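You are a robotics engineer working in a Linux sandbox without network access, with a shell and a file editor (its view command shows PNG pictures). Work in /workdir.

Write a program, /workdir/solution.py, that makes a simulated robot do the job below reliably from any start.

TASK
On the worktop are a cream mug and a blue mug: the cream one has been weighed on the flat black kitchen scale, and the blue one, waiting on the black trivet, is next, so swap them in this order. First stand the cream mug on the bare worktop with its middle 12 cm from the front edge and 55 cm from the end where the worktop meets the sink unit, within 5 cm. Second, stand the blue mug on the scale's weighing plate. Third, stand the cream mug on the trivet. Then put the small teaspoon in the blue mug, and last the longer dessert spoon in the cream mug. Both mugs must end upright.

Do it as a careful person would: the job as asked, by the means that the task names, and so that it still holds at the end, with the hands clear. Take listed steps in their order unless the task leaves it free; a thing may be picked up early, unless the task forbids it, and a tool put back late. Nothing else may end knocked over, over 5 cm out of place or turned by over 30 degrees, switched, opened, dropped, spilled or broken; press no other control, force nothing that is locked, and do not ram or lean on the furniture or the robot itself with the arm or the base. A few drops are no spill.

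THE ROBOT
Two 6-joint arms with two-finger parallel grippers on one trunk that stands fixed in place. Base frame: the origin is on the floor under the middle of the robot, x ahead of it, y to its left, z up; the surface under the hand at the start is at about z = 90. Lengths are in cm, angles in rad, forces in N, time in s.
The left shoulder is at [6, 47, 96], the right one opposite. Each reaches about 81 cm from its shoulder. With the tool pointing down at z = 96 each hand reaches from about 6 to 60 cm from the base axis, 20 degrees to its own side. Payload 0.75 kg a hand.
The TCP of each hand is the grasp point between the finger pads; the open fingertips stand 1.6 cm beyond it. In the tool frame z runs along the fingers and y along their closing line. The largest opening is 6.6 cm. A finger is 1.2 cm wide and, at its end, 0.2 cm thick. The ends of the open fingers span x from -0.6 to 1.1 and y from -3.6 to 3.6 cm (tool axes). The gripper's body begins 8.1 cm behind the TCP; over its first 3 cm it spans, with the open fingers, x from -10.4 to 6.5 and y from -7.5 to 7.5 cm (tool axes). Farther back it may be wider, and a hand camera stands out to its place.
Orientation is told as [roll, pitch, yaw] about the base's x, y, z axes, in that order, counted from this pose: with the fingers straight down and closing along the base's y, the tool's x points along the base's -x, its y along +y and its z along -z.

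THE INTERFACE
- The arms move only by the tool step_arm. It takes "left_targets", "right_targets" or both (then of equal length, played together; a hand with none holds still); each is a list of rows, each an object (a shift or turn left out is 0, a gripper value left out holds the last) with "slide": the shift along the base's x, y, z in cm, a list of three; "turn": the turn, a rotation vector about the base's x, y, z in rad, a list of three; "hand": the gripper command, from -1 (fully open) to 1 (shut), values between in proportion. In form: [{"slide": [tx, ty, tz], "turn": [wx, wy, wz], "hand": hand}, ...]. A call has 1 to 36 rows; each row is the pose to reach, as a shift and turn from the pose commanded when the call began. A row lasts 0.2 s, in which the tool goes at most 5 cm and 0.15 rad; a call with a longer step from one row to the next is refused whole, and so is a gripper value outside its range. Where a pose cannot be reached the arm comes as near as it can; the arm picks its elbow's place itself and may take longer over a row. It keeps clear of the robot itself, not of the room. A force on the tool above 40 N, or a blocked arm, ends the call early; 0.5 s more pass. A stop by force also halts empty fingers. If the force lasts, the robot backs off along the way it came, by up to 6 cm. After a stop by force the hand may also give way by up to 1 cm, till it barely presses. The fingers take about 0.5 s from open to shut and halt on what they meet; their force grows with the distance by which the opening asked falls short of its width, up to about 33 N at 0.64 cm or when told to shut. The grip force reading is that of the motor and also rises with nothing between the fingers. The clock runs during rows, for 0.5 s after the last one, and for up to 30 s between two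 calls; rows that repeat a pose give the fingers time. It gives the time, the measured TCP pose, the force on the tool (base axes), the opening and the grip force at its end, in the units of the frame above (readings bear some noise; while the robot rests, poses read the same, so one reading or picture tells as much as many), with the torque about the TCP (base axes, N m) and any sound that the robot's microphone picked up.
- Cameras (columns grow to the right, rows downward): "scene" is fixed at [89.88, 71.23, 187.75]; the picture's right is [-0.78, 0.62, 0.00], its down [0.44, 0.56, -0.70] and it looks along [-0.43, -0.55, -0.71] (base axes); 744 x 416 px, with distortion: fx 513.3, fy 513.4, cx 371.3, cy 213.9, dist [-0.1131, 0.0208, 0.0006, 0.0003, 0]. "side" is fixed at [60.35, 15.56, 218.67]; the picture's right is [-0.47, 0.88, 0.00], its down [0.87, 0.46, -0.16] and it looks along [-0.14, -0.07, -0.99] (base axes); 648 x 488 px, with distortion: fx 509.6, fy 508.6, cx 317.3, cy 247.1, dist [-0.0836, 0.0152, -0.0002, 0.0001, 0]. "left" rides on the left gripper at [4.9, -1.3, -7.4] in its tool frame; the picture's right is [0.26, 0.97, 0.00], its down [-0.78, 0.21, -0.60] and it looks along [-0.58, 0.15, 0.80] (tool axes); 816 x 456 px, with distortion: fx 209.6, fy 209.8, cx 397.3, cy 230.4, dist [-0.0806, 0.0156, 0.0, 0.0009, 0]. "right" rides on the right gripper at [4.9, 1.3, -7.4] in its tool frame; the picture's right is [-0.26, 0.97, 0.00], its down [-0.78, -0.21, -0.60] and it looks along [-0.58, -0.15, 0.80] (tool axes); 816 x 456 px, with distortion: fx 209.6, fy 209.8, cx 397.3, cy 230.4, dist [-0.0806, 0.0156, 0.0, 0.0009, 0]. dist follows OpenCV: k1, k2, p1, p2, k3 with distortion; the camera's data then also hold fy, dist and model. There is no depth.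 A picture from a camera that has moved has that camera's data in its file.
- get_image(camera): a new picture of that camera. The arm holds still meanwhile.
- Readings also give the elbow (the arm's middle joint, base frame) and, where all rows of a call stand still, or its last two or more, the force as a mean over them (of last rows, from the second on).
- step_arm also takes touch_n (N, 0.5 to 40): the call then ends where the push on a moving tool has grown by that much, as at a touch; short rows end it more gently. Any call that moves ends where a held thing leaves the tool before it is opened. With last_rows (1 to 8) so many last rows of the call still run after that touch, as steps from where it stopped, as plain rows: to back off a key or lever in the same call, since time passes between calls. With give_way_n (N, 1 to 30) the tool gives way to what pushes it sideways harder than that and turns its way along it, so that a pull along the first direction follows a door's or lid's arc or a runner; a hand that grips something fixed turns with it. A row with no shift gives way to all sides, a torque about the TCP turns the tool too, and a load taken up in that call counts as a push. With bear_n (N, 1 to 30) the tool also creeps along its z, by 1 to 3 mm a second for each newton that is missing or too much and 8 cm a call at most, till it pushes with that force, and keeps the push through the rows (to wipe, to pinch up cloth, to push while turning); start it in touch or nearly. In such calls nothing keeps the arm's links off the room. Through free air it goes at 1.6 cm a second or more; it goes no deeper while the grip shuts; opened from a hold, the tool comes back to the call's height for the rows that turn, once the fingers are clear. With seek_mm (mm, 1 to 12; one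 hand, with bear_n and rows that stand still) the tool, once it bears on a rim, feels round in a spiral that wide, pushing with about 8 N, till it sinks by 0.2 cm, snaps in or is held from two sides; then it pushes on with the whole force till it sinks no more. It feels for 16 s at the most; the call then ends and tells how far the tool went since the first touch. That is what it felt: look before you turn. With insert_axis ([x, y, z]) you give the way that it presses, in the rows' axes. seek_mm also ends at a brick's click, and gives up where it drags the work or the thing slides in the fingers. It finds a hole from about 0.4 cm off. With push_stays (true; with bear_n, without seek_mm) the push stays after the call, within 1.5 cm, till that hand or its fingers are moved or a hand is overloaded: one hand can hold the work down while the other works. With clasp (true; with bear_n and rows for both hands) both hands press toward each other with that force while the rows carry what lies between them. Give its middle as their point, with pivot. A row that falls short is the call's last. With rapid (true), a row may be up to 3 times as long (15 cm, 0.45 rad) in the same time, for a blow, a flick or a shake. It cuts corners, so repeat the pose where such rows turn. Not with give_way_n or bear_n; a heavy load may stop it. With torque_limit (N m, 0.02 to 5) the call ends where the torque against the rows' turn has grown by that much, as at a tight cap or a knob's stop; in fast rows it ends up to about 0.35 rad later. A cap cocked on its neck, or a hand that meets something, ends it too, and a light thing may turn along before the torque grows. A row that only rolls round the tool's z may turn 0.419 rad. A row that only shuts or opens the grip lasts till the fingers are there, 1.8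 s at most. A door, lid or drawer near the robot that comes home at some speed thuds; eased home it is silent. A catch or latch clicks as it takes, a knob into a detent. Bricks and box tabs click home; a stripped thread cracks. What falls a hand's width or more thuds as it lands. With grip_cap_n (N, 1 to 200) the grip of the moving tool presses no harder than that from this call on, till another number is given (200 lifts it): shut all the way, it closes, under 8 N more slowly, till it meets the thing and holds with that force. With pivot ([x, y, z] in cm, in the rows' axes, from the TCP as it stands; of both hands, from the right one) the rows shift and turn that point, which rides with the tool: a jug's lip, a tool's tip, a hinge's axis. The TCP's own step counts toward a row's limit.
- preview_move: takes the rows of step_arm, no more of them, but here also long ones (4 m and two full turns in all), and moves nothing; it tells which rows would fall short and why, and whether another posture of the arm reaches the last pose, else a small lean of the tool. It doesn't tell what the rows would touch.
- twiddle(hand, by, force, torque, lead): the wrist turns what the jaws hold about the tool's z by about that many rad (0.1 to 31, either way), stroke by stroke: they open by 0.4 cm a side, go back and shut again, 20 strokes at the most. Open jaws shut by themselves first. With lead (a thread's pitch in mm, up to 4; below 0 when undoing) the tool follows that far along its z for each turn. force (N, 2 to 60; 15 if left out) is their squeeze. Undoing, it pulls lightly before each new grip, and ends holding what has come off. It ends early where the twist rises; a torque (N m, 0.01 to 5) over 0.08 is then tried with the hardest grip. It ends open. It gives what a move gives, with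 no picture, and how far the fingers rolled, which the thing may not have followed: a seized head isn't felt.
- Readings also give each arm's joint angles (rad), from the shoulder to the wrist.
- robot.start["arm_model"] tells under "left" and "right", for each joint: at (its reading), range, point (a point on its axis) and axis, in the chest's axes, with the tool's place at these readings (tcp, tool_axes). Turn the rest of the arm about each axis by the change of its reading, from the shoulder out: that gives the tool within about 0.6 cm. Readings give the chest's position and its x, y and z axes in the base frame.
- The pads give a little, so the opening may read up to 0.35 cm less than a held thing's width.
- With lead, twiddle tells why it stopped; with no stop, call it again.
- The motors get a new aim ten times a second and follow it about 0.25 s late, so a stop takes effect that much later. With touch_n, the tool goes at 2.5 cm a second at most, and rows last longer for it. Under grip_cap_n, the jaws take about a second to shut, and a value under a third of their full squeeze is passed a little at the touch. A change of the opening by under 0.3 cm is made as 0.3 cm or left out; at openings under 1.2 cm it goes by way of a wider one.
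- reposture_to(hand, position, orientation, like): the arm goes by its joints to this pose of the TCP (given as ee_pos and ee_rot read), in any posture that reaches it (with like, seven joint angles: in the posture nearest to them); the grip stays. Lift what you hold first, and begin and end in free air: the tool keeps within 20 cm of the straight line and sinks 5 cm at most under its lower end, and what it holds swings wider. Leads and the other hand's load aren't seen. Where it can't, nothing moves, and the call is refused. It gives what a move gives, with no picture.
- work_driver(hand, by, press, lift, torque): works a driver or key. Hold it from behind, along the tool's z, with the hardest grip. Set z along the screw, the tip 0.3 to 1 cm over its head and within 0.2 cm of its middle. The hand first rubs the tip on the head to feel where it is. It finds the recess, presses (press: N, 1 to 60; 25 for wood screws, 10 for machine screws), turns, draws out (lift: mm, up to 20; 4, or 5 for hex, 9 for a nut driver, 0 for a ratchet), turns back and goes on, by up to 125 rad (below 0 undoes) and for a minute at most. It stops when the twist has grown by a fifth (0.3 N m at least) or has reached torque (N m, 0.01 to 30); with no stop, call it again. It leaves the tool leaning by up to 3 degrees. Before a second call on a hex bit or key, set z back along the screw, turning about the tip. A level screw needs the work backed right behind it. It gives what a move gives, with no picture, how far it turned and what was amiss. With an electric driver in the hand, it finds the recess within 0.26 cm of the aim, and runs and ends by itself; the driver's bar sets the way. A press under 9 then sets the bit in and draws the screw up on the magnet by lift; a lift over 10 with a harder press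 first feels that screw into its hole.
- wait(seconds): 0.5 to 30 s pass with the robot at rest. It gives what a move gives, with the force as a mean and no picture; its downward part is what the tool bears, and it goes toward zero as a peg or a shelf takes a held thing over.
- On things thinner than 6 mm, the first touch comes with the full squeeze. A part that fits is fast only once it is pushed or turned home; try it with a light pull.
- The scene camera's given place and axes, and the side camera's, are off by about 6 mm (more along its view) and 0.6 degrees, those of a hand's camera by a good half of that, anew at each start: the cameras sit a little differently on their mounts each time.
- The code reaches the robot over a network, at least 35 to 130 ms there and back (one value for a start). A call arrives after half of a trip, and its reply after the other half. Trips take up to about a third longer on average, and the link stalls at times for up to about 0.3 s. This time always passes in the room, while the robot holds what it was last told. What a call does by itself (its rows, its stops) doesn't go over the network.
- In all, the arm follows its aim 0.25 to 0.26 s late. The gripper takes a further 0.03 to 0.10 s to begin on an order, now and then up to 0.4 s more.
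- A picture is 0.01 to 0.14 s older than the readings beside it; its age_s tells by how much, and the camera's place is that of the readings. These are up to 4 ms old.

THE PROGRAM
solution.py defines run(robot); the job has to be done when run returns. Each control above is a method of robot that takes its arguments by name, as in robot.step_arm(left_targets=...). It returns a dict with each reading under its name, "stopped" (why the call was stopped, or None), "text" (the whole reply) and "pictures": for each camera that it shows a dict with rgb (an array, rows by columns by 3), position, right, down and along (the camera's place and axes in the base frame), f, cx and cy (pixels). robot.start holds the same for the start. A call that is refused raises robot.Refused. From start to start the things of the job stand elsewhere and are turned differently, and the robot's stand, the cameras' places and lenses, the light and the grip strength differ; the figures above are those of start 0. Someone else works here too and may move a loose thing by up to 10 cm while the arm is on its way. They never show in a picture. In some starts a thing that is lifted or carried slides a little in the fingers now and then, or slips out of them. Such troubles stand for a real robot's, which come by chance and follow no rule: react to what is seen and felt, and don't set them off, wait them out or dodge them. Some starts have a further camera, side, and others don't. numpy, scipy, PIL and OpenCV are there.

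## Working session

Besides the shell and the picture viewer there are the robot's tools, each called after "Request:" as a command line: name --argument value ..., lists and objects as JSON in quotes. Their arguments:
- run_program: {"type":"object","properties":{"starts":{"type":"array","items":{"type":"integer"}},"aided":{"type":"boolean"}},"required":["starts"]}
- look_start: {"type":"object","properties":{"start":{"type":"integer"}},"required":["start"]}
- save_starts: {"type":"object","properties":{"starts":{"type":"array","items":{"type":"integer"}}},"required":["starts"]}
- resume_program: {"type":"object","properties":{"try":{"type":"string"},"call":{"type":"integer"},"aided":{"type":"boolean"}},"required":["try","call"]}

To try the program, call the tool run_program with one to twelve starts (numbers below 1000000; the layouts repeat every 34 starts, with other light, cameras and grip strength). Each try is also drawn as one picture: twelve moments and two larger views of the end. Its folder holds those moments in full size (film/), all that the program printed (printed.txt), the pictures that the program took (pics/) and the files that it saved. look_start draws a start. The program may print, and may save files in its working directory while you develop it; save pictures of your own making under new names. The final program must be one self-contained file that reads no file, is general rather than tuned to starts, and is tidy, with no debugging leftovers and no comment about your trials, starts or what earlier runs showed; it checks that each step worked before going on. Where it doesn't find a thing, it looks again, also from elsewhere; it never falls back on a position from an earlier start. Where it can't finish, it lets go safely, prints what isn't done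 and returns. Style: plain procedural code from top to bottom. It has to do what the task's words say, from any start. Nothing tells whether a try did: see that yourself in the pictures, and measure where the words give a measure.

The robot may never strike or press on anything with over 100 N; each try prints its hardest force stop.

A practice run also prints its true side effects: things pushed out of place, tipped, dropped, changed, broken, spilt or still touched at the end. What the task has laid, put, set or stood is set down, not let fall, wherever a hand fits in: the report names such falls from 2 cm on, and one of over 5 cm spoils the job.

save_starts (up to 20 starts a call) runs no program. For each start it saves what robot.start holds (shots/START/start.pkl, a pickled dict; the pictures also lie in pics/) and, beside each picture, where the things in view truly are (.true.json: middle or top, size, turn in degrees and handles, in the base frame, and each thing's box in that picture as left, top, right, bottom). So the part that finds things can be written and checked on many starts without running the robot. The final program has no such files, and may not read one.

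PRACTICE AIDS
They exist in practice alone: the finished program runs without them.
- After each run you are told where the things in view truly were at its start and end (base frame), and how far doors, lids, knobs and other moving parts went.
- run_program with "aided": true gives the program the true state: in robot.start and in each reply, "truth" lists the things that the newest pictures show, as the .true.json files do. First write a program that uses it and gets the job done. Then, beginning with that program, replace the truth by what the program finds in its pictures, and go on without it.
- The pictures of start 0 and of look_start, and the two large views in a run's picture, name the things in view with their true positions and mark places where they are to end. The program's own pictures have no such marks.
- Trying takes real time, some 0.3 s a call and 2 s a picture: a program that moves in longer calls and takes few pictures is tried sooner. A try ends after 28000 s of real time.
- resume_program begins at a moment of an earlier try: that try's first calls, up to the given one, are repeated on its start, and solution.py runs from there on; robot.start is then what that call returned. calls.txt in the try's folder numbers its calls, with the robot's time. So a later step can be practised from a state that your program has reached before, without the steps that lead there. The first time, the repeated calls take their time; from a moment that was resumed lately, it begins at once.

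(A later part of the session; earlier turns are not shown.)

```bash
cd /workdir; cat src/d_see.py
```

```text
# ---------------------------------------------------------------- finding things in the pictures

def ball_points(balls):
    sphere = np.array([level(a) * np.cos(b) + UP * np.sin(b)
                       for a in np.arange(10) * np.pi / 5 for b in (-1.2, -0.6, 0, 0.6, 1.2)])
    balls = np.array(balls)
    return (balls[:, None, :3] + balls[:, None, 3:] * sphere).reshape(-1, 3)


def blank(view, mask, points):
    """Strike from a mask what the convex body with these points covers."""
    points = points[(points - view["position"]) @ view["axes"][2] > 0.2]
    if len(points) > 2:
        cv2.fillConvexPoly(mask, cv2.convexHull(project(view, points).astype(np.int32)), 0)


def prepared(world, view):
    """A view with a mask of what the robot leaves free, and with its brightness, yellowness and redness
    as measured against the worktop."""
    free = np.pad(np.ones(np.subtract(view["rgb"].shape[:2], 4), np.float32), 2)
    for hand, arm in world["arms"].items():
        position, rotation, _, points = true_chain(arm, arm["joints"], arm["grip"])
        for side in (1, -1):
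            finger = (np.linspace(*FINGER, 12).reshape(-1, 3) + [0, arm["opening"] / 2, 0]) * [1, side, 1]
            blank(view, free, finger @ rotation.T + position)
        if view.get("hand") != hand:
            blank(view, free, ball_points(balls_at(position, rotation)[:-2]))
            corners = [points[1] - 15 * UP, points[1], points[2], points[4], position - 12 * rotation[:, 2]]
            for a, b in zip(corners, corners[1:]):
                blank(view, free, ball_points([[*a, 6], [*b, 6]]))
    mix = np.array([[0.3, 0.5, 0.2], [0.5, 0.5, -1], [1, -1, 0]], np.float32)
    colour = np.log(blur(view["rgb"].astype(np.float32), 0.6) + 12) @ mix.T
    colour[..., 0] += 0.4 * np.clip((blur(view["rgb"].min(-1).astype(np.float32), 1.2) - 245) / 7, 0, 1)    # burnt out
    pixels = project(view, grid_of((34, 74, -40, 40), 1.0, TOP))
    worktop = sample(colour, pixels)[sample(free, pixels) > 0.5]
    if len(worktop) > 20:
        colour -= np.median(worktop[worktop[:, 0] >= np.percentile(worktop[:, 0], 30)], axis=0)
    return dict(view, free=free, colour=colour)


def steps_across(view, free, lines):
    """Mean change of colour from the right to the left of short lines in space, and whether each is in sight."""
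    pixels = project(view, lines)
    along = np.gradient(pixels, axis=-2)
    gap = 0.7 + 0.13 * view["focal"][0] / length(lines - view["position"])[..., None]
    normal = gap * along[..., ::-1] * [1, -1] / (length(along)[..., None] + 1e-6)
    steps = sample(view["colour"], pixels + normal) - sample(view["colour"], pixels - normal)
    return steps.mean(-2), sample(free, pixels).min(-1)


def sharpness(steps):
    """How plainly colour steps stand out from the grain, from 0 to 1."""
    strength = (steps ** 2) @ np.array([1 / 0.2, 1 / 0.06, 1 / 0.06], np.float32) ** 2
    return strength / (1 + strength)


def first_edge(views, lines):
    """The middle of the first of these parallel lines that shows as an edge along most of its length, or None."""
    steps, seen = zip(*(steps_across(view, view["free"], lines) for view in views))
    sharp = sharpness(1.5 * np.array(steps)) * seen
    pieces = maximum_filter1d(sharp, 5, axis=1).sum(0) / np.maximum(np.sum(seen, 0), 1)
    plain = np.minimum(pieces, 0.7).sum(1) / (np.max(seen, 0).sum(1) + 1)
    if plain.max() < 0.33:
        return None
    first = np.argmax(plain > 0.8 * plain.max())
    near = slice(max(first - 3, 0), first + 12)
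    return np.average(lines[near].mean((1, 2)), 0, sharp[:, near].sum((0, 2)) ** 3)


def locate_worktop(world, views):
    """Find the front edge of the worktop, and its end at the sink unit."""
    edge = first_edge(views, grid_of((AREA[0], 42, -48, 36), 0.2, TOP)[::-1].reshape(140, -1, 30, 3))
    if edge is None:
        return False
    lines = grid_of((0, 40, 26, AREA[3]), 0.2, TOP).swapaxes(0, 1).reshape(250, -1, 25, 3)
    end = first_edge(views, lines + [edge[0] + 1, 0, 0])
    if end is not None:
        world["edge"], world["end"] = edge[0], end[1]
    return end is not None


def free_of_mugs(world, view, names):
    """The mask of a view without what these mugs hide."""
    free = view["free"].copy()
    for mug in (world["things"][name] for name in names if name in world["things"]):
        ring = (MUG_RADIUS + 0.4) * level(np.arange(16) * np.pi / 8)
        blank(view, free, mug["at"] + np.r_[ring, ring + (MUG_HEIGHT + 0.4) * UP])
        blank(view, free, ball_points(mug_balls(mug)[1] + np.outer([-2, 2.5], [0, 0, 1, 0])))
    return free


def search_box(world):
    return np.round([world["edge"] - 1, world["edge"] - 1, AREA[2], world["end"]]) + [0, 49, 0, -2]


def placed(points, poses):
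    """Points turned by the yaw and moved to the x and y of each pose."""
    turned = np.einsum("nij,...j->n...i", turn(poses[:, 2:] * UP), points)
    return turned + at_height(poses, 0).reshape(-1, *[1] * (points.ndim - 1), 3)


def pose_of(thing):
    """Its x, y and yaw, as a list of one pose."""
    return at_height([thing["at"]], thing["yaw"])


def stand_outline(name):
    """The upper edge of the scale or the trivet as short lines, counterclockwise."""
    angles = np.linspace(0, 2 * np.pi, 80, endpoint=False)
    if name == "trivet":
        return (TRIVET_RADIUS * level(angles)).reshape(16, 5, 3)
    (x0, y0), (x1, y1) = SCALE_BODY
    corners = at_height([[x0, y0], [x1, y0], [x1, y1], [x0, y1], [x0, y0]], 0)
    return np.concatenate([np.linspace(a, b, 24)[2:-2] for a, b in zip(corners, corners[1:])]).reshape(16, 5, 3)


def locate_stand(world, name, views):
    """Find the scale or the trivet as a dark shape on the worktop, then fit its outline."""
    things, other = world["things"], STANDS[1 - STANDS.index(name)]
    outline = stand_outline(name) + (TOP + STAND_HEIGHT - 0.2) * UP
    outward = unit(np.cross(np.gradient(outline, axis=1), UP))
    masks = [free_of_mugs(world, view, MUGS) for view in views]

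    def darkness(poses):
        total = 0
        for view, free in zip(views, masks):
            inner, outer = (project(view, placed((outline + gap * outward)[:, 2], poses)) for gap in (-1.5, 2.5))
            darker = sample(view["colour"], outer)[..., 0] - sample(view["colour"], inner)[..., 0]
            total = total + ((np.tanh(darker / 0.5) - 0.4) * sample(free, inner) * sample(free, outer)).sum(1)
        return total

    def edges(poses):
        rim, sums = placed(outline, poses), []
        for view, free in zip(views, masks):
            steps, seen = steps_across(view, free, rim)
            seen = seen * (gap_to_stand(world, other, rim[:, :, 2]) > 2)
            sums.append([(sharpness(0.7 * steps) * seen).sum(1), seen.sum(1)])
        sharp, seen = np.sum(sums, axis=0)
        return sharp / (seen + 3)

    def fit(poses):
        return edges(poses) + 0.1 / (1 + length(poses[:, :2] - before[:2]) ** 2)

    before = pose_of(things[name])[0]
    poses = grid_of((-12, 12, -12, 12), 1.2, 0).reshape(-1, 3) + before
    poses = poses[gap_to_stand(world, other, poses) > 5]
    best, score = climb(fit, [before, *poses[np.argsort(-darkness(poses))[:10]]], [0.6, 0.6, 0.06], 6, 60)
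    DBG.append((name, best, score))
    if score > 0.42:
        things[name] = {"at": at_height(best, TOP + STAND_HEIGHT), "yaw": best[2]}
    return score > 0.42


def feet_at(world, places):
    """Where the feet of mugs at these level places would be: on a stand or on the worktop."""
    places = at_height(places, TOP)
    gaps = [gap_to_stand(world, name, places) if name in world["things"] else -np.ones(len(places)) for name in STANDS]
    return places + np.outer(np.min(gaps, axis=0) < 0, STAND_HEIGHT * UP)


def mug_tint(view, name):
    """How much each pixel has the colour of a mug, from 0 to 1."""
    bright, yellow, red = np.moveaxis(view["colour"], -1, 0)
    cream = np.minimum(np.maximum((yellow - np.clip(red, -0.03, 0) - 0.04) / 0.13, (bright - 0.2) / 0.3),
                       (bright + 0.9) / 0.4)
    return np.clip(cream if name == "cream mug" else (-yellow - 0.1) / 0.3, 0, 1)


def round_mugs(view, feet, around, radius, height):
    """Points round upright mugs. around is -1 to 1 over the wall that faces the camera, and 1 to 3 behind."""
    toward = (view["position"] - feet).reshape(-1, *[1] * np.ndim(around), 3)
    half = np.arccos(np.minimum(MUG_RADIUS / length(toward[..., :2]), 0.99))
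    angle = np.arctan2(toward[..., 1], toward[..., 0]) + np.where(around <= 1, around * half,
                                                                   half + (around - 1) * (np.pi - half))
    return view["position"] - toward + radius[..., None] * level(angle) + height[..., None] * UP


def mug_colouring(view, tint, free, feet):
    """Mean tint on the walls of mugs at these feet and just round them, and how much of the wall shows."""
    around, height = np.meshgrid(np.linspace(-0.7, 0.7, 4), [1.2, 3.5, 6, 8.3])
    wall = project(view, round_mugs(view, feet, around.ravel(), np.array(MUG_RADIUS), height.ravel()))
    around, height = np.array([[-1, -1, -1, -0.4, 0.4, 1, 1, 1, 1.6, 2, 2.4], [8, 4, 0, 0, 0, 0, 4, 8, 9.5, 9.5, 9.5]])
    halo = project(view, round_mugs(view, feet, around, np.array(MUG_RADIUS + 1.2), height))
    toward = view["position"] - feet - MUG_HEIGHT * UP
    seen = sample(free, wall) * (length(toward[:, :2]) / length(toward))[:, None]
    return (sample(tint, wall) * seen).mean(1), (sample(tint, halo) * sample(free, halo)).mean(1), seen.mean(1)


def mug_edges(view, free, feet):
    """Summed sharpness of the outlines of mugs at these feet, and how much of the outlines shows."""
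    rise, sweep, ones = np.linspace(0.6, 9.3, 15), np.linspace(-0.93, 0.93, 15), np.ones(15)
    rim, top = MUG_RADIUS * ones, MUG_HEIGHT * ones
    lines = [[-ones, rim, rise], [ones, rim, rise], [sweep, rim - 0.1, 0.2 * ones],
             [sweep + 2, rim, top], [sweep, rim - 0.3, top]]
    around, radius, height = np.swapaxes(lines, 0, 1).reshape(3, 15, 5)
    steps, seen = steps_across(view, free, round_mugs(view, feet, around, radius, height))
    return (sharpness(0.6 * steps) * seen).sum(1), seen.sum(1)


def handle_heading(world, views, tints, masks, foot, before):
    """The heading at which a mug's handle shows. Where it is hidden, the nearest to that known before, or None."""
    yaws = np.arange(72) * np.pi / 36
    loop = np.array([[4.9, 0, 8.0], [5.7, 0, 7.7], [6.4, 0, 6.9], [6.9, 0, 5.4], [6.5, 0, 3.8], [5.5, 0, 2.4]])
    points = placed(loop, np.c_[np.tile(foot[:2], (72, 1)), yaws]) + foot[2] * UP
    score, ring = 0, (MUG_RADIUS + 0.2) * level(yaws)
    for view, tint, free in zip(views, tints, masks):
        beside, rays = free.copy(), points - view["position"]
        blank(view, beside, foot + np.r_[ring - MUG_HEIGHT * UP, ring + MUG_HEIGHT * UP])
        across = unit(np.cross(rays, np.gradient(points, axis=1)))
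        pixels = project(view, points + np.multiply.outer([0, 1.3, -1.3], across))
        seen = (sample(beside, pixels)[0] * sample(free, pixels).min(0)
                * (on_worktop(view["position"], rays)[..., 0] > world["edge"] + 1))
        on, left, right = sample(tint * beside, pixels)
        score = score + np.maximum(((on - 0.15 - 0.8 * np.maximum(left, right)) * seen).sum(1), -0.4)
    score = (score + np.roll(score, 1) + np.roll(score, -1)) / 3
    if not before:
        return wrap(yaws[np.argmax(score)]) if score.max() > 0.8 else None
    trust = 1.6 if length((foot - before["at"])[:2]) < 3 else 0.6
    return wrap(yaws[np.argmax(score + trust * np.cos(yaws - before["yaw"]))])


def locate_mug(world, name, views):
    """Find an upright mug by its colour, then fit its outline."""
    things, other = world["things"], MUGS[1 - MUGS.index(name)]
    tints, masks = [mug_tint(view, name) for view in views], [view["free"] for view in views]

    def colouring(feet, tints=tints):
        wall, halo, seen = np.array([mug_colouring(*seen, feet) for seen in zip(views, tints, masks)]).swapaxes(0, 1)
        return (wall - halo * seen).sum(0) / (seen.sum(0) + 0.15)

    def fit(places):
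        feet = feet_at(world, places)
        sharp, seen = np.sum([mug_edges(view, free, feet) for view, free in zip(views, masks)], axis=0)
        return sharp / (seen + 2) + 0.4 * colouring(feet)

    feet = feet_at(world, grid_of(search_box(world), 1.0, TOP).reshape(-1, 3))
    feet = feet[np.argsort(-colouring(feet))[:40]]
    if other in things:
        hiding = [length(things[other]["at"] - view["position"]) < length(feet[0] - view["position"]) for view in views]
        masks = [free_of_mugs(world, view, [other] if hides else []) for view, hides in zip(views, hiding)]
    before = things.get(name)
    place, score = climb(fit, np.r_[feet, [before["at"] if before else feet[0]]][:, :2], [0.4, 0.4], 6, 80)
    foot = feet_at(world, [place])[0]
    own, foreign = (colouring(foot[None], [mug_tint(view, mug) for view in views])[0] for mug in (name, other))
    DBG.append((name, foot, score, own, foreign))
    if score < 0.66 or own < max(foreign, 0) + (0.03 if name == "cream mug" else 0.32):
        return False
    yaw = handle_heading(world, views, tints, masks, foot, before)
    if yaw is not None:
        things[name] = {"at": foot, "yaw": yaw}
    return yaw is not None


def spoon_shape(along, aside, beyond=0.0):
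    """Points of a spoon of unit length whose handle runs from the tip of the bowl along x.

    aside is 0 on its spine and 1 or -1 on its outline; beyond lies farther out by that much.
    """
    half = np.interp(along, [0, 0.015, 0.04, 0.1, 0.18, 0.25, 0.3, 0.36, 0.75],
                     [0, 0.034, 0.055, 0.09, 0.103, 0.09, 0.06, 0.014, 0.028])
    height = np.interp(along, [0, 0.3, 0.45, 0.7, 1], [0.07, 0.06, 0.095, 0.07, 0.015])
    return np.stack([along, aside * (half + beyond), height], -1)


def laid(shape, ends):
    """The points of a shape for spoons that lie between these ends: x and y of the tip, x and y of the other end."""
    along = at_height(ends[:, 2:] - ends[:, :2], 0)
    axes = np.stack([along, np.cross(UP, along), np.outer(length(along), UP)], 1)
    return np.einsum("nij,...i->n...j", axes, shape) + at_height(ends, TOP).reshape(-1, *[1] * (shape.ndim - 1), 3)


def oddness(world, view, free):
    """Maps, 1 cm over the worktop, of how much it differs from its surroundings (0 to 1), and where it is bare."""
    grid = grid_of(search_box(world), CELL / 2, TOP + 1)
    pixels = project(view, grid)
    colour = cv2.resize(sample(view["colour"], pixels), None, fx=0.5, fy=0.5, interpolation=cv2.INTER_AREA)[..., :2]
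    dark = cv2.dilate(cv2.erode((colour[..., 0] < -0.7).astype(np.uint8), np.ones((23, 23))), np.ones((29, 29)))
    rays = grid[::2, ::2] - view["position"]
    bare = (sample(free, pixels[::2, ::2]) * (dark == 0) * (length(rays) < 52)
            * (on_worktop(view["position"], rays)[..., 0] > world["edge"] + 0.5)).astype(np.float32)
    colour, weight = blur(colour, 0.7), bare
    for reach in np.array([4, 2.5, 2]) / CELL:
        ground = blur(colour * weight[..., None], reach) / (blur(weight, reach)[..., None] + 1e-4)
        strength = length((colour - ground) / np.float32([0.28, 0.04])) ** 2
        weight = bare / (1 + strength) ** 3
    return np.pad(np.dstack([bare * strength / (1 + strength), bare])[1:-1, 1:-1], [(1, 1), (1, 1), (0, 0)])


def best_spoon(world, view, free):
    """The ends of the plainest spoon in a hand's view, and whether it is plain enough and wholly in sight."""
    chart, corner = oddness(world, view, free), search_box(world)[::2]
    along = np.r_[np.linspace(0.04, 0.29, 6), np.linspace(0.38, 0.97, 12)]
    tips = np.array([[x, y, z] for x, z in ((0.04, 0.07), (0.97, 0.02)) for y in (-0.014, 0, 0.014)])
    on = np.r_[spoon_shape(along, 0.5), spoon_shape(along, -0.5), tips]
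    off = np.r_[spoon_shape(along, 1, 0.025), spoon_shape(along, -1, 0.025), tips * [1.15, 1, 1] - [0.075, 0, 0]]
    along = np.r_[np.linspace(0, 0.32, 24), np.linspace(0.37, 0.99, 36)].reshape(10, 6)
    outline = np.r_[spoon_shape(along, 1), spoon_shape(along, -1)]
    past_end = grid_of((1.03, 1.19, -0.06, 0.06), 0.04, 0.04).reshape(-1, 3)

    def charted(shape, ends):
        cells = (on_worktop(view["position"] - UP, laid(shape, ends) - view["position"]) - corner) / CELL - 0.5
        return np.moveaxis(sample(chart, cells[..., ::-1]), -1, 0)

    def contrast(ends):
        (odd_on, bare_on), (odd_off, bare_off) = charted(on, ends), charted(off, ends)
        return (odd_on * bare_off - odd_off * bare_on).mean(1)

    def fit(ends):
        steps, seen = steps_across(view, free, laid(outline, ends))
        score = contrast(ends) + (sharpness(0.7 * steps) * seen).mean(1) - 0.6 * charted(past_end, ends)[0].mean(1)
        return score * (length(ends[:, 2:] - ends[:, :2]) / 16) ** 0.25

    blobs = blur(chart[..., 0], 0.8 / CELL)[::4, ::4]
    peaks = np.column_stack(np.unravel_index(np.argsort(-blobs, axis=None)[:50], blobs.shape))
    bowls = (4 * peaks + 0.5) * CELL + corner
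    ways = np.concatenate([size * level(np.arange(0, 6.28, 0.06))[:, :2] for size in SPOONS.values()])
    ends = (np.tile(bowls, 2)[:, None] + np.c_[-0.17 * ways, 0.83 * ways]).reshape(-1, 4)
    best, score = climb(fit, ends[np.argsort(-contrast(ends))[:30]], [0.6] * 4, 8)
    in_sight = sample(view["free"], project(view, laid(np.array([past_end, past_end - [1.1, 0, 0]]), best[None])))
    DBG.append(("spoon", best, score, in_sight.mean(-1).min(), length(best[2:] - best[:2])))
    return best, score > 0.72 and in_sight.mean(-1).min() > 0.4


def is_spoon(world, name, ends):
    """Whether the spoon between these ends is the one named.

    Its length tells. Where the handle hangs over the edge, it is enough that the other spoon lies elsewhere.
    """
    things = world["things"]
    if name in things and ends[2] < world["edge"] + 0.5:
        return all(length(things[other]["at"][:2] - ends[:2]) > 4 for other in set(SPOONS) & set(things) - {name})
    return abs(length(ends[2:] - ends[:2]) - SPOONS[name]) < 2


def locate_spoon(world, name, views):
    """Find a spoon that lies on the worktop near a hand's camera."""
    things, along = world["things"], np.linspace(-0.05, 1.1, 20)
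    for view in (view for view in views if "hand" in view):
        free = free_of_mugs(world, view, MUGS)
        for stand in STANDS:
            rim = placed(stand_outline(stand).reshape(-1, 3) * 1.04, pose_of(things[stand]))[0]
            blank(view, free, np.r_[rim + TOP * UP, rim + (TOP + STAND_HEIGHT) * UP])
        for _ in SPOONS:
            ends, plain = best_spoon(world, view, free)
            if plain and is_spoon(world, name, ends):
                way = ends[2:] - ends[:2]
                tip = ends[:2] + way * 0.3 * (1 - SPOONS[name] / length(way))
                things[name] = {"at": at_height(tip, TOP), "yaw": np.arctan2(way[1], way[0])}
                return True
            blank(view, free, laid(np.r_[spoon_shape(along, 1, 0.05), spoon_shape(along, -1, 0.05)], ends[None])[0])
    return False


def spoon_shows_in(world, name, view):
    """Whether a thin handle shows inside a mug, and goes on beyond its rim."""
    mouth = world["things"][name]["at"] + MUG_HEIGHT * UP
    away = mouth - view["position"]
    heights = np.r_[np.linspace(-5, -0.6, 12), np.linspace(0.7, 3.8, 12)].reshape(6, 4, 1)

    def ridge(leans):
        leans = np.tanh(leans) * [1.6, 0.25, 0.3] + [np.arctan2(away[1], away[0]), 0.4, 0]
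        outward = level(leans[:, 0])
        slope = (UP + leans[:, 1:2] * outward + leans[:, 2:] * np.cross(UP, outward))[:, None, None]
        points = mouth + (MUG_RADIUS - 0.6) * outward[:, None, None] + heights * slope
        rays = points - view["position"]
        across = unit(np.cross(rays, slope))
        left, on, right = (sample(view["colour"], project(view, points + gap * across)).mean(2)
                           for gap in (-0.6, 0, 0.6))
        sharp = np.minimum(sharpness(1.5 * (on - left)), sharpness(1.5 * (on - right)))
        radius = length(rays * away[2] / rays[..., 2:] - away)
        seen = np.where(heights[..., 0] > 0, radius > MUG_RADIUS + 0.2, radius < MUG_RADIUS - 0.5)
        seen = (seen * sample(view["free"], project(view, points))).min(-1)
        sharp *= seen * (((on - left) * (on - right)).sum(-1) > 0)
        return sharp[:, :3].max(1) * sharp[:, 3:].min(1)

    score = climb(ridge, np.outer(np.linspace(-2, 2, 80), [1, 0, 0]), [0.07, 0.7, 0.7], 4, 300)[1]
    DBG.append((name, 0, score))
    return score > 0.4


def locate(world, name, views):
    """Look for a thing in these views and note where it is. Tells whether it was found."""
    if name == "worktop":
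        return locate_worktop(world, views)
    return (locate_mug if name in MUGS else locate_stand if name in STANDS else locate_spoon)(world, name, views)
```

```bash
cd /workdir; cat src/b_geom.py; cat dev/mk.sh; cat dev/ed.py; cat dev/data.py; ls dev
```

```text
# ---------------------------------------------------------------- geometry and cameras

def turn(vector):
    return Rotation.from_rotvec(vector).as_matrix()


def turn_of(matrix):
    return Rotation.from_matrix(matrix).as_rotvec()


def level(angle):
    """Level unit vector(s) at this heading."""
    return np.stack([np.cos(angle), np.sin(angle), np.zeros_like(angle)], -1)


def wrap(angle):
    return (angle + np.pi) % (2 * np.pi) - np.pi


def at_height(xy, z):
    xy = np.asarray(xy, float)[..., :2]
    return np.concatenate([xy, np.full(xy.shape[:-1] + (1,), z)], -1)


def length(vectors):
    return np.linalg.norm(vectors, axis=-1)


def unit(vectors):
    return vectors / length(vectors)[..., None]


def blur(image, sigma):
    return cv2.GaussianBlur(image, (0, 0), sigma)


def sample(image, pixels):
    """Values of an image at an array of (column, row) positions."""
    grid = pixels.reshape(len(pixels), -1, 2).astype(np.float32)
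    values = cv2.remap(image, grid, None, cv2.INTER_LINEAR, borderMode=cv2.BORDER_REPLICATE)
    return values.reshape(pixels.shape[:-1] + image.shape[2:])


def climb(score, guesses, spread, rounds=7, tries=150):
    """Maximise a vectorised score by a narrowing random search from some guesses. Gives the place and its score."""
    random = np.random.default_rng(0)
    best, spread = np.atleast_2d(guesses), np.array(spread, float)
    for _ in range(rounds):
        around = np.resize(best, (tries + 8 * len(best), len(spread)))
        trials = np.r_[best, around + spread * random.standard_normal(around.shape)]
        scores = score(trials)
        best, spread = trials[np.argsort(-scores)[:len(best) // 3 + 1]], spread * 0.6
    return best[0], scores.max()


def camera_of(picture):
    u, _, vt = np.linalg.svd(np.array([picture["right"], picture["down"], picture["along"]], float))
    return {"rgb": np.ascontiguousarray(picture["rgb"], np.uint8), "axes": u @ vt,
            "position": np.array(picture["position"], float),
            "focal": np.array([picture["f"], picture.get("fy", picture["f"])], float),
            "centre": np.array([picture["cx"], picture["cy"]], float),
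            "dist": np.array(picture.get("dist", np.zeros(5)), float)}


def shifted(camera, change):
    """The camera turned by change[:3] and moved by change[3:]."""
    return dict(camera, axes=camera["axes"] @ turn(change[:3]).T, position=camera["position"] + change[3:])


def project(camera, points):
    local = (points - camera["position"]) @ camera["axes"].T
    depth = np.maximum(local[..., 2], 1e-3)
    x, y = local[..., 0] / depth, local[..., 1] / depth
    k1, k2, p1, p2, k3 = camera["dist"]
    r2 = np.minimum(x * x + y * y, 9.0)
    gain = 1 + r2 * (k1 + r2 * (k2 + r2 * k3))
    bent = np.stack([x * gain + 2 * p1 * x * y + p2 * (r2 + 2 * x * x),
                     y * gain + 2 * p2 * x * y + p1 * (r2 + 2 * y * y)], -1)
    return np.clip(bent * camera["focal"] + camera["centre"], -3000, 3000)


def in_picture(camera, pixels):
    rows, columns = camera["rgb"].shape[:2]
    return ((pixels > 1) & (pixels < [columns - 2, rows - 2])).all(-1)


def on_worktop(position, rays):
    return position[:2] + rays[..., :2] * (TOP - position[2]) / np.minimum(rays[..., 2:], -1e-3)


def grid_of(box, cell, z):
    """Middles of the cells of a level box; rows run along x and columns along y."""
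    xs = np.arange(box[0] + cell / 2, box[1], cell)
    ys = np.arange(box[2] + cell / 2, box[3], cell)
    return at_height(np.stack(np.meshgrid(xs, ys, indexing="ij"), -1), z)


def gray_of(camera):
    return cv2.cvtColor(camera["rgb"], cv2.COLOR_RGB2GRAY).astype(np.float32)


# ---------------------------------------------------------------- true camera poses from the speckle

def speckle(camera, box):
    """The fine pattern of the worktop as seen from above, at unit contrast; zero out of view."""
    pixels = project(camera, grid_of(box, CELL / 2, TOP))
    image = cv2.resize(sample(gray_of(camera), pixels), None, fx=0.5, fy=0.5, interpolation=cv2.INTER_AREA)
    fine = blur(image, 0.6) - blur(image, 2.0)
    return fine / np.sqrt(blur(fine * fine, 3) + 0.7) * in_picture(camera, pixels[::2, ::2])


def speckle_matches(camera, chart, leeway, box, spacing=3.0):
    """Patches of a picture: where its pose puts them, where the map has them, and how well they match."""
    pattern = speckle(camera, box)
    size, margin, stride = round(5.0 / CELL), round(leeway / CELL), round(spacing / CELL)
    chart = np.pad(chart, margin)[round((box[0] - AREA[0]) / CELL):, round((box[2] - AREA[2]) / CELL):]
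    found = []
    for i in range(0, pattern.shape[0] - size, stride):
        for j in range(0, pattern.shape[1] - size, stride):
            patch = pattern[i:i + size, j:j + size]
            if patch.std() < 0.6 or not patch.all():
                continue
            window = chart[i:i + size + 2 * margin, j:j + size + 2 * margin]
            fit = cv2.matchTemplate(window, patch, cv2.TM_CCORR) / (patch.size * patch.std())
            _, peak, _, (column, row) = cv2.minMaxLoc(fit)
            if peak < 0.36 or min(row, column) == 0 or max(row, column) == 2 * margin:
                continue
            near = fit[row - 1:row + 2, column - 1:column + 2]
            skew = (near[2, 0] + near[0, 2] - near[2, 2] - near[0, 0]) / 4
            bend = np.array([[2 * peak - near[0, 1] - near[2, 1], skew], [skew, 2 * peak - near[1, 0] - near[1, 2]]])
            if np.linalg.eigvalsh(bend)[0] < 0.06 * peak:
                continue
            fraction = np.linalg.solve(bend, [near[2, 1] - near[0, 1], near[1, 2] - near[1, 0]]) / 2
            seen = np.array([box[0], box[2]]) + (np.array([i, j]) + size / 2) * CELL
            found.append([*seen, *(seen + (np.array([row, column]) - margin + fraction) * CELL), peak])
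    found = np.array(found).reshape(-1, 5)
    return found[:, :2], found[:, 2:4], found[:, 4]


def box_seen(camera):
    """The part of the map that is near enough to a camera for its speckle to show."""
    x, y = np.round(camera["position"][:2])
    reach = 200 if camera["position"][2] > TOP + 60 else 45
    return max(AREA[0], x - reach), min(AREA[1], x + reach), max(AREA[2], y - reach), min(AREA[3], y + reach)


def slant_noise(rays):
    """Relative uncertainty of a point on the worktop that is seen along these rays."""
    return (0.6 + 0.25 * (length(rays) / rays[:, 2]) ** 2)[:, None]


def register(camera, chart, leeways):
    """The camera at the pose where its picture matches the map, or None."""
    random = np.random.default_rng(0)
    prior = 1 / np.repeat([0.08, 1.5], 3)
    change = np.zeros(6)
    for leeway in leeways:
        current = shifted(camera, change)
        seen, true, quality = speckle_matches(current, chart, leeway, box_seen(camera))
        if len(seen) < 6:
            return None
        rays = at_height(seen, TOP) - current["position"]
        noise, rays = slant_noise(rays), rays @ turn(change[:3])

        def miss(x):
            return (on_worktop(camera["position"] + x[3:], rays @ turn(x[:3]).T) - true) / noise

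        error = miss(change)
        slope = np.stack([(miss(change + 1e-4 * v) - error) / 1e-4 for v in np.eye(6)], -1)
        triples = random.choice(len(seen), (400, 3), p=quality ** 4 / (quality ** 4).sum())
        a, b = slope[triples].reshape(-1, 6, 6) / 0.1, error[triples].reshape(-1, 6, 1) / 0.1
        steps = -np.linalg.solve(a.mT @ a + np.diag(prior ** 2), a.mT @ b + (prior ** 2 * change)[:, None])[..., 0]
        tolerance = 0.15 + 0.05 * leeway
        left = length(error + np.einsum("nij,kj->kni", slope, steps))
        best = np.argmax(np.maximum(1 - (left / tolerance) ** 2, 0) @ quality)
        good, change = left[best] < tolerance, change + steps[best]
        for _ in range(2):
            fit = least_squares(lambda x: np.r_[miss(x)[good].ravel() / 0.05, x * prior], change, loss="soft_l1")
            change = fit.x
            good = length(miss(change)) < tolerance
    if good.sum() < max(12, 0.5 * len(good)):
        return None
    return dict(shifted(camera, change), doubt=4 * np.linalg.inv(fit.jac.T @ fit.jac))


def adjust_together(given, tools):
    """Poses of all cameras at which their views of the worktop agree and stray least from those given."""
    changes = {name: np.zeros(6) for name in given}
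    for leeways in ((6, 1.6), (0.8,)):
        scene = shifted(given["scene"], changes["scene"])
        chart, pairs = speckle(scene, AREA), {}
        for name in sorted(set(given) - {"scene"}):
            camera = register(shifted(given[name], changes[name]), chart, leeways)
            if camera is None:
                continue
            changes[name] = np.r_[turn_of(camera["axes"].T @ given[name]["axes"]),
                                  camera["position"] - given[name]["position"]]
            seen, true, _ = speckle_matches(camera, chart, 0.8, box_seen(camera), 3.0 if name in tools else 5.0)
            good = length(seen - true) < 0.35
            own = at_height(seen[good], TOP) - camera["position"]
            other = at_height(true[good], TOP) - scene["position"]
            pairs[name] = own @ turn(changes[name][:3]), other @ turn(changes["scene"][:3]), 0.03 * slant_noise(own)
        names = ["scene", *pairs]

        def misses(vector):
            trial = dict(zip(names, vector.reshape(-1, 6)))
            place = {name: given[name]["position"] + trial[name][3:] for name in names}
            size = (place["scene"][2] - TOP) / (scene["position"][2] - TOP)
            parts = []
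            for name, (own, other, noise) in pairs.items():
                gap = (on_worktop(place[name], own @ turn(trial[name][:3]).T)
                       - on_worktop(place["scene"], other @ turn(trial["scene"][:3]).T))
                parts.append((gap / noise / size).ravel())
            for name, x in trial.items():
                if name in tools:
                    lever = tools[name] - given[name]["position"]
                    parts += [x[:3] / 0.05, (x[3:] + turn(x[:3]) @ lever - lever) / 0.4]
                else:
                    parts += [x[:3] / 0.007, given[name]["axes"] @ x[3:] / [0.5, 0.5, 0.9]]
            return np.concatenate(parts)

        fit = least_squares(misses, np.concatenate([changes[name] for name in names]), loss="soft_l1", f_scale=2,
                            x_scale=np.tile(np.repeat([0.01, 1], 3), len(names)))
        changes.update(zip(names, fit.x.reshape(-1, 6)))
    return {name: shifted(given[name], changes[name]) for name in names}


cd /workdir
case $1 in
 truth) cat src/[abce]_*.py dev/truthfind.py dev/dbg.py > solution.py;;
 dbg) cat src/[a-y]_*.py dev/dbg.py > solution.py;;
 drop) cat src/[a-y]_*.py dev/dbg.py dev/drop.py > solution.py;;
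 final) cat src/[a-y]_*.py | grep -v DBG.append > solution.py;;
esac
def sub(f,a,b,n=1):
    f='/workdir/'+f; s=open(f).read(); assert s.count(a)>=1,(f,a); s=s.replace(a,b) if n==0 else s.replace(a,b,n); open(f,'w').write(s)
def between(f,a,b,new):
    f='/workdir/'+f; s=open(f).read(); i=s.index(a); j=s.index(b,i) if b else len(s); open(f,'w').write(s[:i]+new+s[j:])
H,B,C,D,J,G='src/a_head.py','src/b_geom.py','src/c_arm.py','src/d_see.py','src/e_job.py','dev/dbg.py'
from offline import *
import os
def load(run):
    d=pickle.load(open(f'/workdir/runs/{run}/calls.pkl','rb'))
    for l in d['looks']:
        l['view']=dict(l['cam'],rgb=cv2.imdecode(np.frombuffer(l['png'],np.uint8),1))
    return d
def sheet(name,ims,cols,sc=1.0,labels=None):
    ims=[cv2.resize(i,None,fx=sc,fy=sc,interpolation=cv2.INTER_AREA if sc<1 else cv2.INTER_CUBIC) for i in ims]
    ims=[np.dstack([i]*3) if i.ndim==2 else i for i in ims]
    w=max(i.shape[1] for i in ims); h=max(i.shape[0] for i in ims)
    W=np.zeros((h*((len(ims)+cols-1)//cols),w*cols,3),np.uint8)
    for k,i in enumerate(ims):
        i=np.ascontiguousarray(i.astype(np.uint8))
        if labels: cv2.putText(i,str(labels[k]),(3,13),0,0.45,(255,0,0),1)
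        W[(k//cols)*h:(k//cols)*h+i.shape[0],(k%cols)*w:(k%cols)*w+i.shape[1]]=i
    save(name,W)
def cached(s,noside=0): return pickle.load(open(f'/workdir/cache/{s}_{noside}.pkl','rb'))
def true_world(T):
    g=lambda n:[t for t in T if t['name']==n]
    out={}
    ms=[]
    for t in g('mug'):
        a=np.radians(t['yaw']); ms.append({'at':at_height(np.array(t['centre'])-1.85*level(a),round(t['foot_top_z'][0],1)),'yaw':a,'tilt':t['tilt']})
    out['mugs']=sorted(ms,key=lambda m:-m['at'][1])
    for n,k in(('teaspoon','teaspoon'),('dessert spoon','spoon')):
        for t in g(k):
            a=wrap(np.radians(t['yaw'])+np.pi); out[n]={'at':at_height(np.array(t['centre'])-SPOONS[n]/2*level(a),t['foot_top_z'][0]),'yaw':a,'tilt':t['tilt']}
    for n,k in(('scale','kitchen scale pan'),('trivet','trivet')):
        for t in g(k):
            if 'top' in t: out[n]={'at':np.array(t['top']),'yaw':np.radians(t['yaw']+90)}
            elif n not in out: out[n]={'at':np.array(t['centre'])+0.9*UP,'yaw':np.radians(t['yaw']+90)}
    for t in g('clear worktop end'): out['edge'],out['end']=t['top'][0]-33,t['top'][1]+36
    return out
def start_truth(s):
    t=true_world(truth(s)); t['cream mug'],t['blue mug']=t['mugs']; return t
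def ortho(v,box,cell,z=TOP,img=None):
    px=project(v,grid_of(box,cell,z)); im=sample(v['rgb'] if img is None else img,px)
    return im*(in_picture(v,px)[...,None] if im.ndim==3 else in_picture(v,px))
def ready(s,noside=0):
    w,V=cached(s,noside); return w,[prepared(w,v) for v in V]
def crop(v,P,size,img=None,out=160):
    c=project(v,np.array(P,float)); r=size*v['focal'][0]/max((np.array(P)-v['position'])@v['axes'][2],1)
    g=np.stack(np.meshgrid(np.linspace(-r,r,out)+c[0],np.linspace(-r,r,out)+c[1]),-1).astype(np.float32)
    return cv2.remap(v['rgb'] if img is None else img,g,None,cv2.INTER_CUBIC),(lambda X:(project(v,X)-c+r)/(2*r)*(out-1))
def groups(run):
    d=load(run); G=[]; W={}
    for l in d['looks']:
        l['view']=prepared({'arms':l['arms']},l['view'])
        if G and l['call']<=G[-1][-1]['call']+1: G[-1].append(l)
        else: G.append([l])
    return d,G
def match_truth(l):
    T=true_world(l['truth']); old=l['things'] or {}
    ms=T['mugs']
    if len(ms)==2:
        if not old or MUGS[1] not in old: T['cream mug'],T['blue mug']=ms
        else:
            c=lambda a,b:min(length(a['at']-old[MUGS[0]]['at']),length(b['at']-old[MUGS[1]]['at']))
            T['cream mug'],T['blue mug']=ms if c(*ms)<c(*ms[::-1]) else ms[::-1]
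    elif ms and old: T[min(MUGS,key=lambda n:length(old[n]['at']-ms[0]['at']))]=ms[0]
    return T
def aided_runs():
    return [r for r in sorted(os.listdir('/workdir/runs')) if r>='008' and not r.startswith('023') and os.path.exists(f'/workdir/runs/{r}/calls.pkl') and r not in('008_start1','008_start2') and '  T ' in open(f'/workdir/runs/{r}/log.txt').read()]
an1.py
an2.py
an3.py
an4.py
an5.py
base.py
cache.py
carry.py
data.py
dbg.py
drop.py
e1.py
e2.py
e3.py
e4.py
ed.py
geo.py
h_data.py
in_data.py
kin.py
lg.sh
lint.py
mk.sh
mv.py
offline.py
plans.py
reg.py
sheet.py
sp.py
sp_data.py
st.py
sum.sh
sw.py
t1.py
t_all.py
t_all2.py
t_cover.py
t_h.py
t_h2.py
t_in.py
t_in2.py
t_in3.py
t_in4.py
t_mug.py
t_plan.py
t_run.py
t_sing.py
t_spoon.py
t_spoon2.py
t_start.py
t_tint.py
tip.py
tmp_a.py
tmp_e.py
truthfind.py
v1.py
v2.py
v3.py
v4.py
```

```bash
cd /workdir; cat dev/dbg.py; cat dev/drop.py; cat dev/carry.py; sed -n 100,112p runs/026_start156/calls.txt | cut -c1-250
```

```text
import pickle, time
np.set_printoptions(linewidth=200,suppress=True,precision=2)
LOGF=open('log.txt','w'); CALLS=[]; LAST={}; LOOKS=[]; DBG=[]
def say(*a): print(*a,file=LOGF); LOGF.flush()
def brief(T):
    out=[]
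    for t in T or []:
        if t['name'] in('mug','teaspoon','spoon','kitchen scale pan') or (t['name']=='trivet' and 'top' in t):
            out.append((t['name'],tuple(t.get('centre',t.get('top'))),t['yaw'],t.get('tilt')))
    return out
class Rec:
    def __init__(s,r): s.r=r; s.start=r.start; s.Refused=r.Refused; CALLS.append(('start',{},{a:b for a,b in r.start.items()})); LAST['truth']=r.start.get('truth')
    def __getattr__(s,n):
        def f(**k):
            r=getattr(s.r,n)(**k); CALLS.append((n,k,{a:b for a,b in r.items() if a not in('pictures',)}))
            if r.get('truth') is not None:
                LAST['truth']=r['truth']; seen=LAST.setdefault('seen',[])
                for b in brief(r['truth']):
                    if not any(b[0]==o[0] and length(np.array(b[1])-o[1])<0.25 and abs(b[2]-o[2])<3 and b[3]==o[3] for o in seen):
                        seen.append(b); say('      T',len(CALLS)-1,*b)
            if 'clock' in r: LAST['r']=r
            if r.get('stopped'): say('   STOP',len(CALLS)-1,r['stopped'])
            if 'out of reach' in r.get('text',''): say('   REACH',len(CALLS)-1,[l for l in r['text'].split('\n') if 'out of reach' in l])
            extra=[a for a in r if 'sound' in a or 'heard' in a]
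            if extra: say('   SOUND',[r[a] for a in extra])
            return r
        return f
def dump(): pickle.dump({'calls':CALLS,'looks':LOOKS,'world':LAST.get('world')},open('calls.pkl','wb'))
def tr(name): return [t for t in LAST['truth'] or [] if t['name']==name]
_move=move
def move(world,hand,position,rotation,*a,**k):
    n=len(CALLS); s=_move(world,hand,position,rotation,*a,**k); arm=world['arms'][hand]; p,R=pose(arm)
    say(f'  move {hand[0]} #{len(CALLS)-1} x{len(CALLS)-n} t={LAST["r"]["clock"]}',np.array(position).round(1),'err',p-position,np.degrees(turn_of(R@rotation.T)).round(1),'lag',((arm['command']-arm['joints'])*1000).round(),'w',arm['opening'],'F',LAST['r'][hand+'_ft_force'])
    return s
_so=set_opening
def set_opening(world,hand,*o):
    _so(world,hand,*o)
    if o==(0,): say('  shut',world['arms'][hand]['opening'],LAST['r'][hand+'_grasp_force'],'F',LAST['r'][hand+'_ft_force'])
_hv=hand_view
_ease=ease
def ease(world,hand,*a):
    p=pose(world['arms'][hand])[0]; _ease(world,hand,*a); say('  ease',pose(world['arms'][hand])[0]-p,'F',LAST['r'][hand+'_ft_force'])
def hand_view(world,hand,picture):
    arm=world['arms'][hand]; p0,R0=pose(arm); c=_hv(world,hand,picture); p,R=pose(arm)
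    say(f'  view {hand[0]} #{len(CALLS)-1}',c['matched'],'dp',p-p0,'dr',np.degrees(turn_of(R@R0.T)).round(1),'grip',arm['grip'])
    return c
def stack():
    import sys; f=sys._getframe(2); out=[]
    while f and f.f_code.co_name!='run': out.append(f.f_code.co_name); f=f.f_back
    return [o for o in out if not o.startswith('<') and o!='g']
def keep(world,name,c,where):
    import copy
    LOOKS.append({'name':name,'call':len(CALLS)-1,'cam':{k:v for k,v in c.items() if k in('axes','position','focal','centre','dist','hand','matched')},'png':cv2.imencode('.png',c['rgb'])[1].tobytes(),'truth':LAST['truth'],'where':where,
      'arms':copy.deepcopy(world['arms']),'things':copy.deepcopy(world.get('things'))})
_look=look
def look(world,name):
    c=_look(world,name); keep(world,name,c,stack()); return c
_set_up=set_up
def set_up(robot):
    world,views=_set_up(robot); LAST['world']={'map':world['map']}
    for n,v in zip([*world['fixed'],*HANDS],views): keep(world,n,v,['start'])
    return world,views
def traced(name):
    f=globals().get(name)
    if f is None: return
    def g(world,*a,**k):
        if name in('stand_mug','put_spoon'): say('==',name,*a)
        r=f(world,*a,**k); say(' ->',name,*[x for x in a if isinstance(x,str)],str(r if name!='plan_spoon' else (r[0],r[1],r[2][:,2])).replace('np.float64','').replace('array',''),f'cpu {time.process_time():.0f}'); return r
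    globals()[name]=g
def truth_of(world,name,at):
    T=LAST['truth']
    if not T: return None
    out=[]
    for t in T:
        a=np.radians(t.get('yaw',0))
        if name in MUGS and t['name']=='mug': out.append((at_height(np.array(t['centre'])-1.85*level(a),t['foot_top_z'][0]),a))
        if (name,t['name']) in(('teaspoon','teaspoon'),('dessert spoon','spoon')): a=wrap(a+np.pi); out.append((at_height(np.array(t['centre'])-SPOONS[name]/2*level(a),t['foot_top_z'][0]),a))
        if (name,t['name']) in(('scale','kitchen scale pan'),('trivet','trivet')) and 'top' in t: out.append((np.array(t['top']),a+np.pi/2))
    return min(out,key=lambda o:length(o[0]-at)) if out else None
_locate=locate
def locate(world,name,views):
    DBG.clear(); old=world['things'].get(name); t0=time.process_time(); ok=_locate(world,name,views); new=world['things'].get(name)
    if name=='worktop':
        w=tr('clear worktop end'); say(' loc',name,ok,world.get('edge'),world.get('end'),w and (w[0]['top'][0]-33,w[0]['top'][1]+36)); return ok
    s=f' loc #{len(CALLS)-1} {name} {"ok" if ok else "MISS"} '+''.join((v.get('hand') or 'f')[0] for v in views)
    if DBG: s+=f' {np.array(DBG[-1][2:],float)}'
    if ok:
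        s+=f' at {new["at"].round(1)} {np.degrees(new["yaw"]):.0f}'
        if old and length(old['at']-new['at'])>1.2: s+=f' MOVED {length(old["at"]-new["at"]):.1f}'
        t=truth_of(world,name,new['at'])
        if t:
            e=new['at']-t[0]; ey=np.degrees(wrap(new['yaw']-t[1]))*(name!='trivet'); s+=f' err {e.round(1)} {ey:.0f}'+(' BAD' if length(e)>1.3 or abs(ey)>(25 if name in MUGS else 6) else '')
    elif DBG: s+=f' best {DBG[-1][1]}'
    say(s,f'{time.process_time()-t0:.1f}s'); return ok
_ssi=spoon_shows_in
def spoon_shows_in(world,name,view):
    r=_ssi(world,name,view); say(' shows',name,r,np.array(DBG[-1][2:])*100); return r
for _n in('dip_spoon','stand_mug','put_spoon','plan_carry','plan_spoon','pinch_rim','pinch_handle','way_for_mug','spoon_is_in'): traced(_n)
_run=run
def run(robot):
    try: _run(Rec(robot))
    finally: dump()
# practice only: let each spoon go somewhere on its way to the mug
DROPPED=set(); RND=np.random.default_rng(int(time.time()*1000)%100000)
_dip=dip_spoon
def dip_spoon(world,hand,mug):
    if mug in DROPPED: return _dip(world,hand,mug)
    DROPPED.add(mug); arm=world['arms'][hand]; position,rotation=pose(arm)
    move(world,hand,position+3*UP,rotation); move(world,hand,raised(arm,position,rotation,TOP+15),rotation)
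    hanging,over,inside=dip_poses(world,hand,mug,arm['spoon']); near=over-8*level(heading_to(arm,over))
    path=path_to(arm,near,facing(arm,near,1.2),2.5); f=RND.uniform(0.55,1.25); say('DROP',f)
    follow(world,hand,path[:int(f*len(path))],False)
    if f>1: move(world,hand,near+(f-1)*2.5*(over-near),facing(arm,near,1.3))
    set_opening(world,hand,FULL_OPENING); world['robot'].wait(seconds=1)
    return False
def _run(robot):
    world,views=set_up(robot); survey(world,views)
    for name,mug in(('teaspoon','cream mug'),('dessert spoon','blue mug')):
        try: put_spoon(world,name,mug)
        except Trouble as t:
            print(t)
            for hand in HANDS: put_back(world,hand)
    for hand in HANDS: rest(world,hand)
import re,glob,sys,numpy as np
rows=[]
for f in sorted(glob.glob('/workdir/runs/0*/log.txt')):
    run=f.split('/')[3]
    if run<'012' or run.startswith('023'): continue
    L=open(f).read().split('\n')
    for i,l in enumerate(L):
        if re.match(r' -> pinch_rim .* True',l):
            sh=[x for x in L[i-4:i] if x.startswith('  shut')][-1].split(); w0,F=float(sh[1]),float(sh[2])
            pl=[x for x in L[:i] if 'plan_carry' in x][-1]; tilt=np.degrees(float(re.search(r"', \(?([0-9.]+)",pl)[1]))
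            seq=[];T=None;lost=0
            for x in L[i+1:]:
                if x.startswith('  ease') : break
                m=re.match(r'\s+T \d+ mug \(([-\d.]+), ([-\d.]+), ([-\d.]+)\) [-\d.]+ (\d+)',x)
                if m: T=(float(m[3]),int(m[4]))
                if 'left the tool' in x: lost=1
                m=re.match(r'  move . #.*\] w ([\d.]+)',x)
                if m: seq.append((float(m[1]),*(T or (0,0))))
            if seq: rows.append((run[1:].replace('_start','/'),l.split()[3][0],round(tilt),F,w0,lost,seq))
print(len(rows))
import pickle; pickle.dump(rows,open('/tmp/carry.pkl','wb'))
for r in rows:
    held=[s for s in r[6] if s[0]>0.1]
    if r[5] or (held and (max(s[2] for s in held)>11 or 0<min(s[1] for s in held[:-1] or held)<97.6)): print(*r[:6],' '.join('%.2f/%.1f/%d'%s for s in r[6]))
N=[r for r in rows if not r[5] and len(r[6])>1]
for lo,hi in((0,21),(21,30),(30,40),(40,47),(47,60)):
    X=[r for r in N if lo<r[2]<=hi]; print(lo,hi,len(X),'w0',np.percentile([r[4] for r in X],[0,50,100]),'dw',np.percentile([min(s[0] for s in r[6])-r[4] for r in X],[0,5,50,100]).round(2),'tilt',np.percentile([r[6][-2][2] for r in X],[50,90,100]))
100 163.9 s step_arm
101 164.9 s step_arm
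102 165.9 s step_arm
103 166.9 s step_arm
104 167.0 s get_image
105 168.7 s step_arm
106 170.0 s step_arm
107 171.0 s step_arm
108 173.2 s step_arm
109 174.0 s step_arm
110 175.6 s step_arm
111 178.0 s step_arm
112 179.0 s step_arm
```

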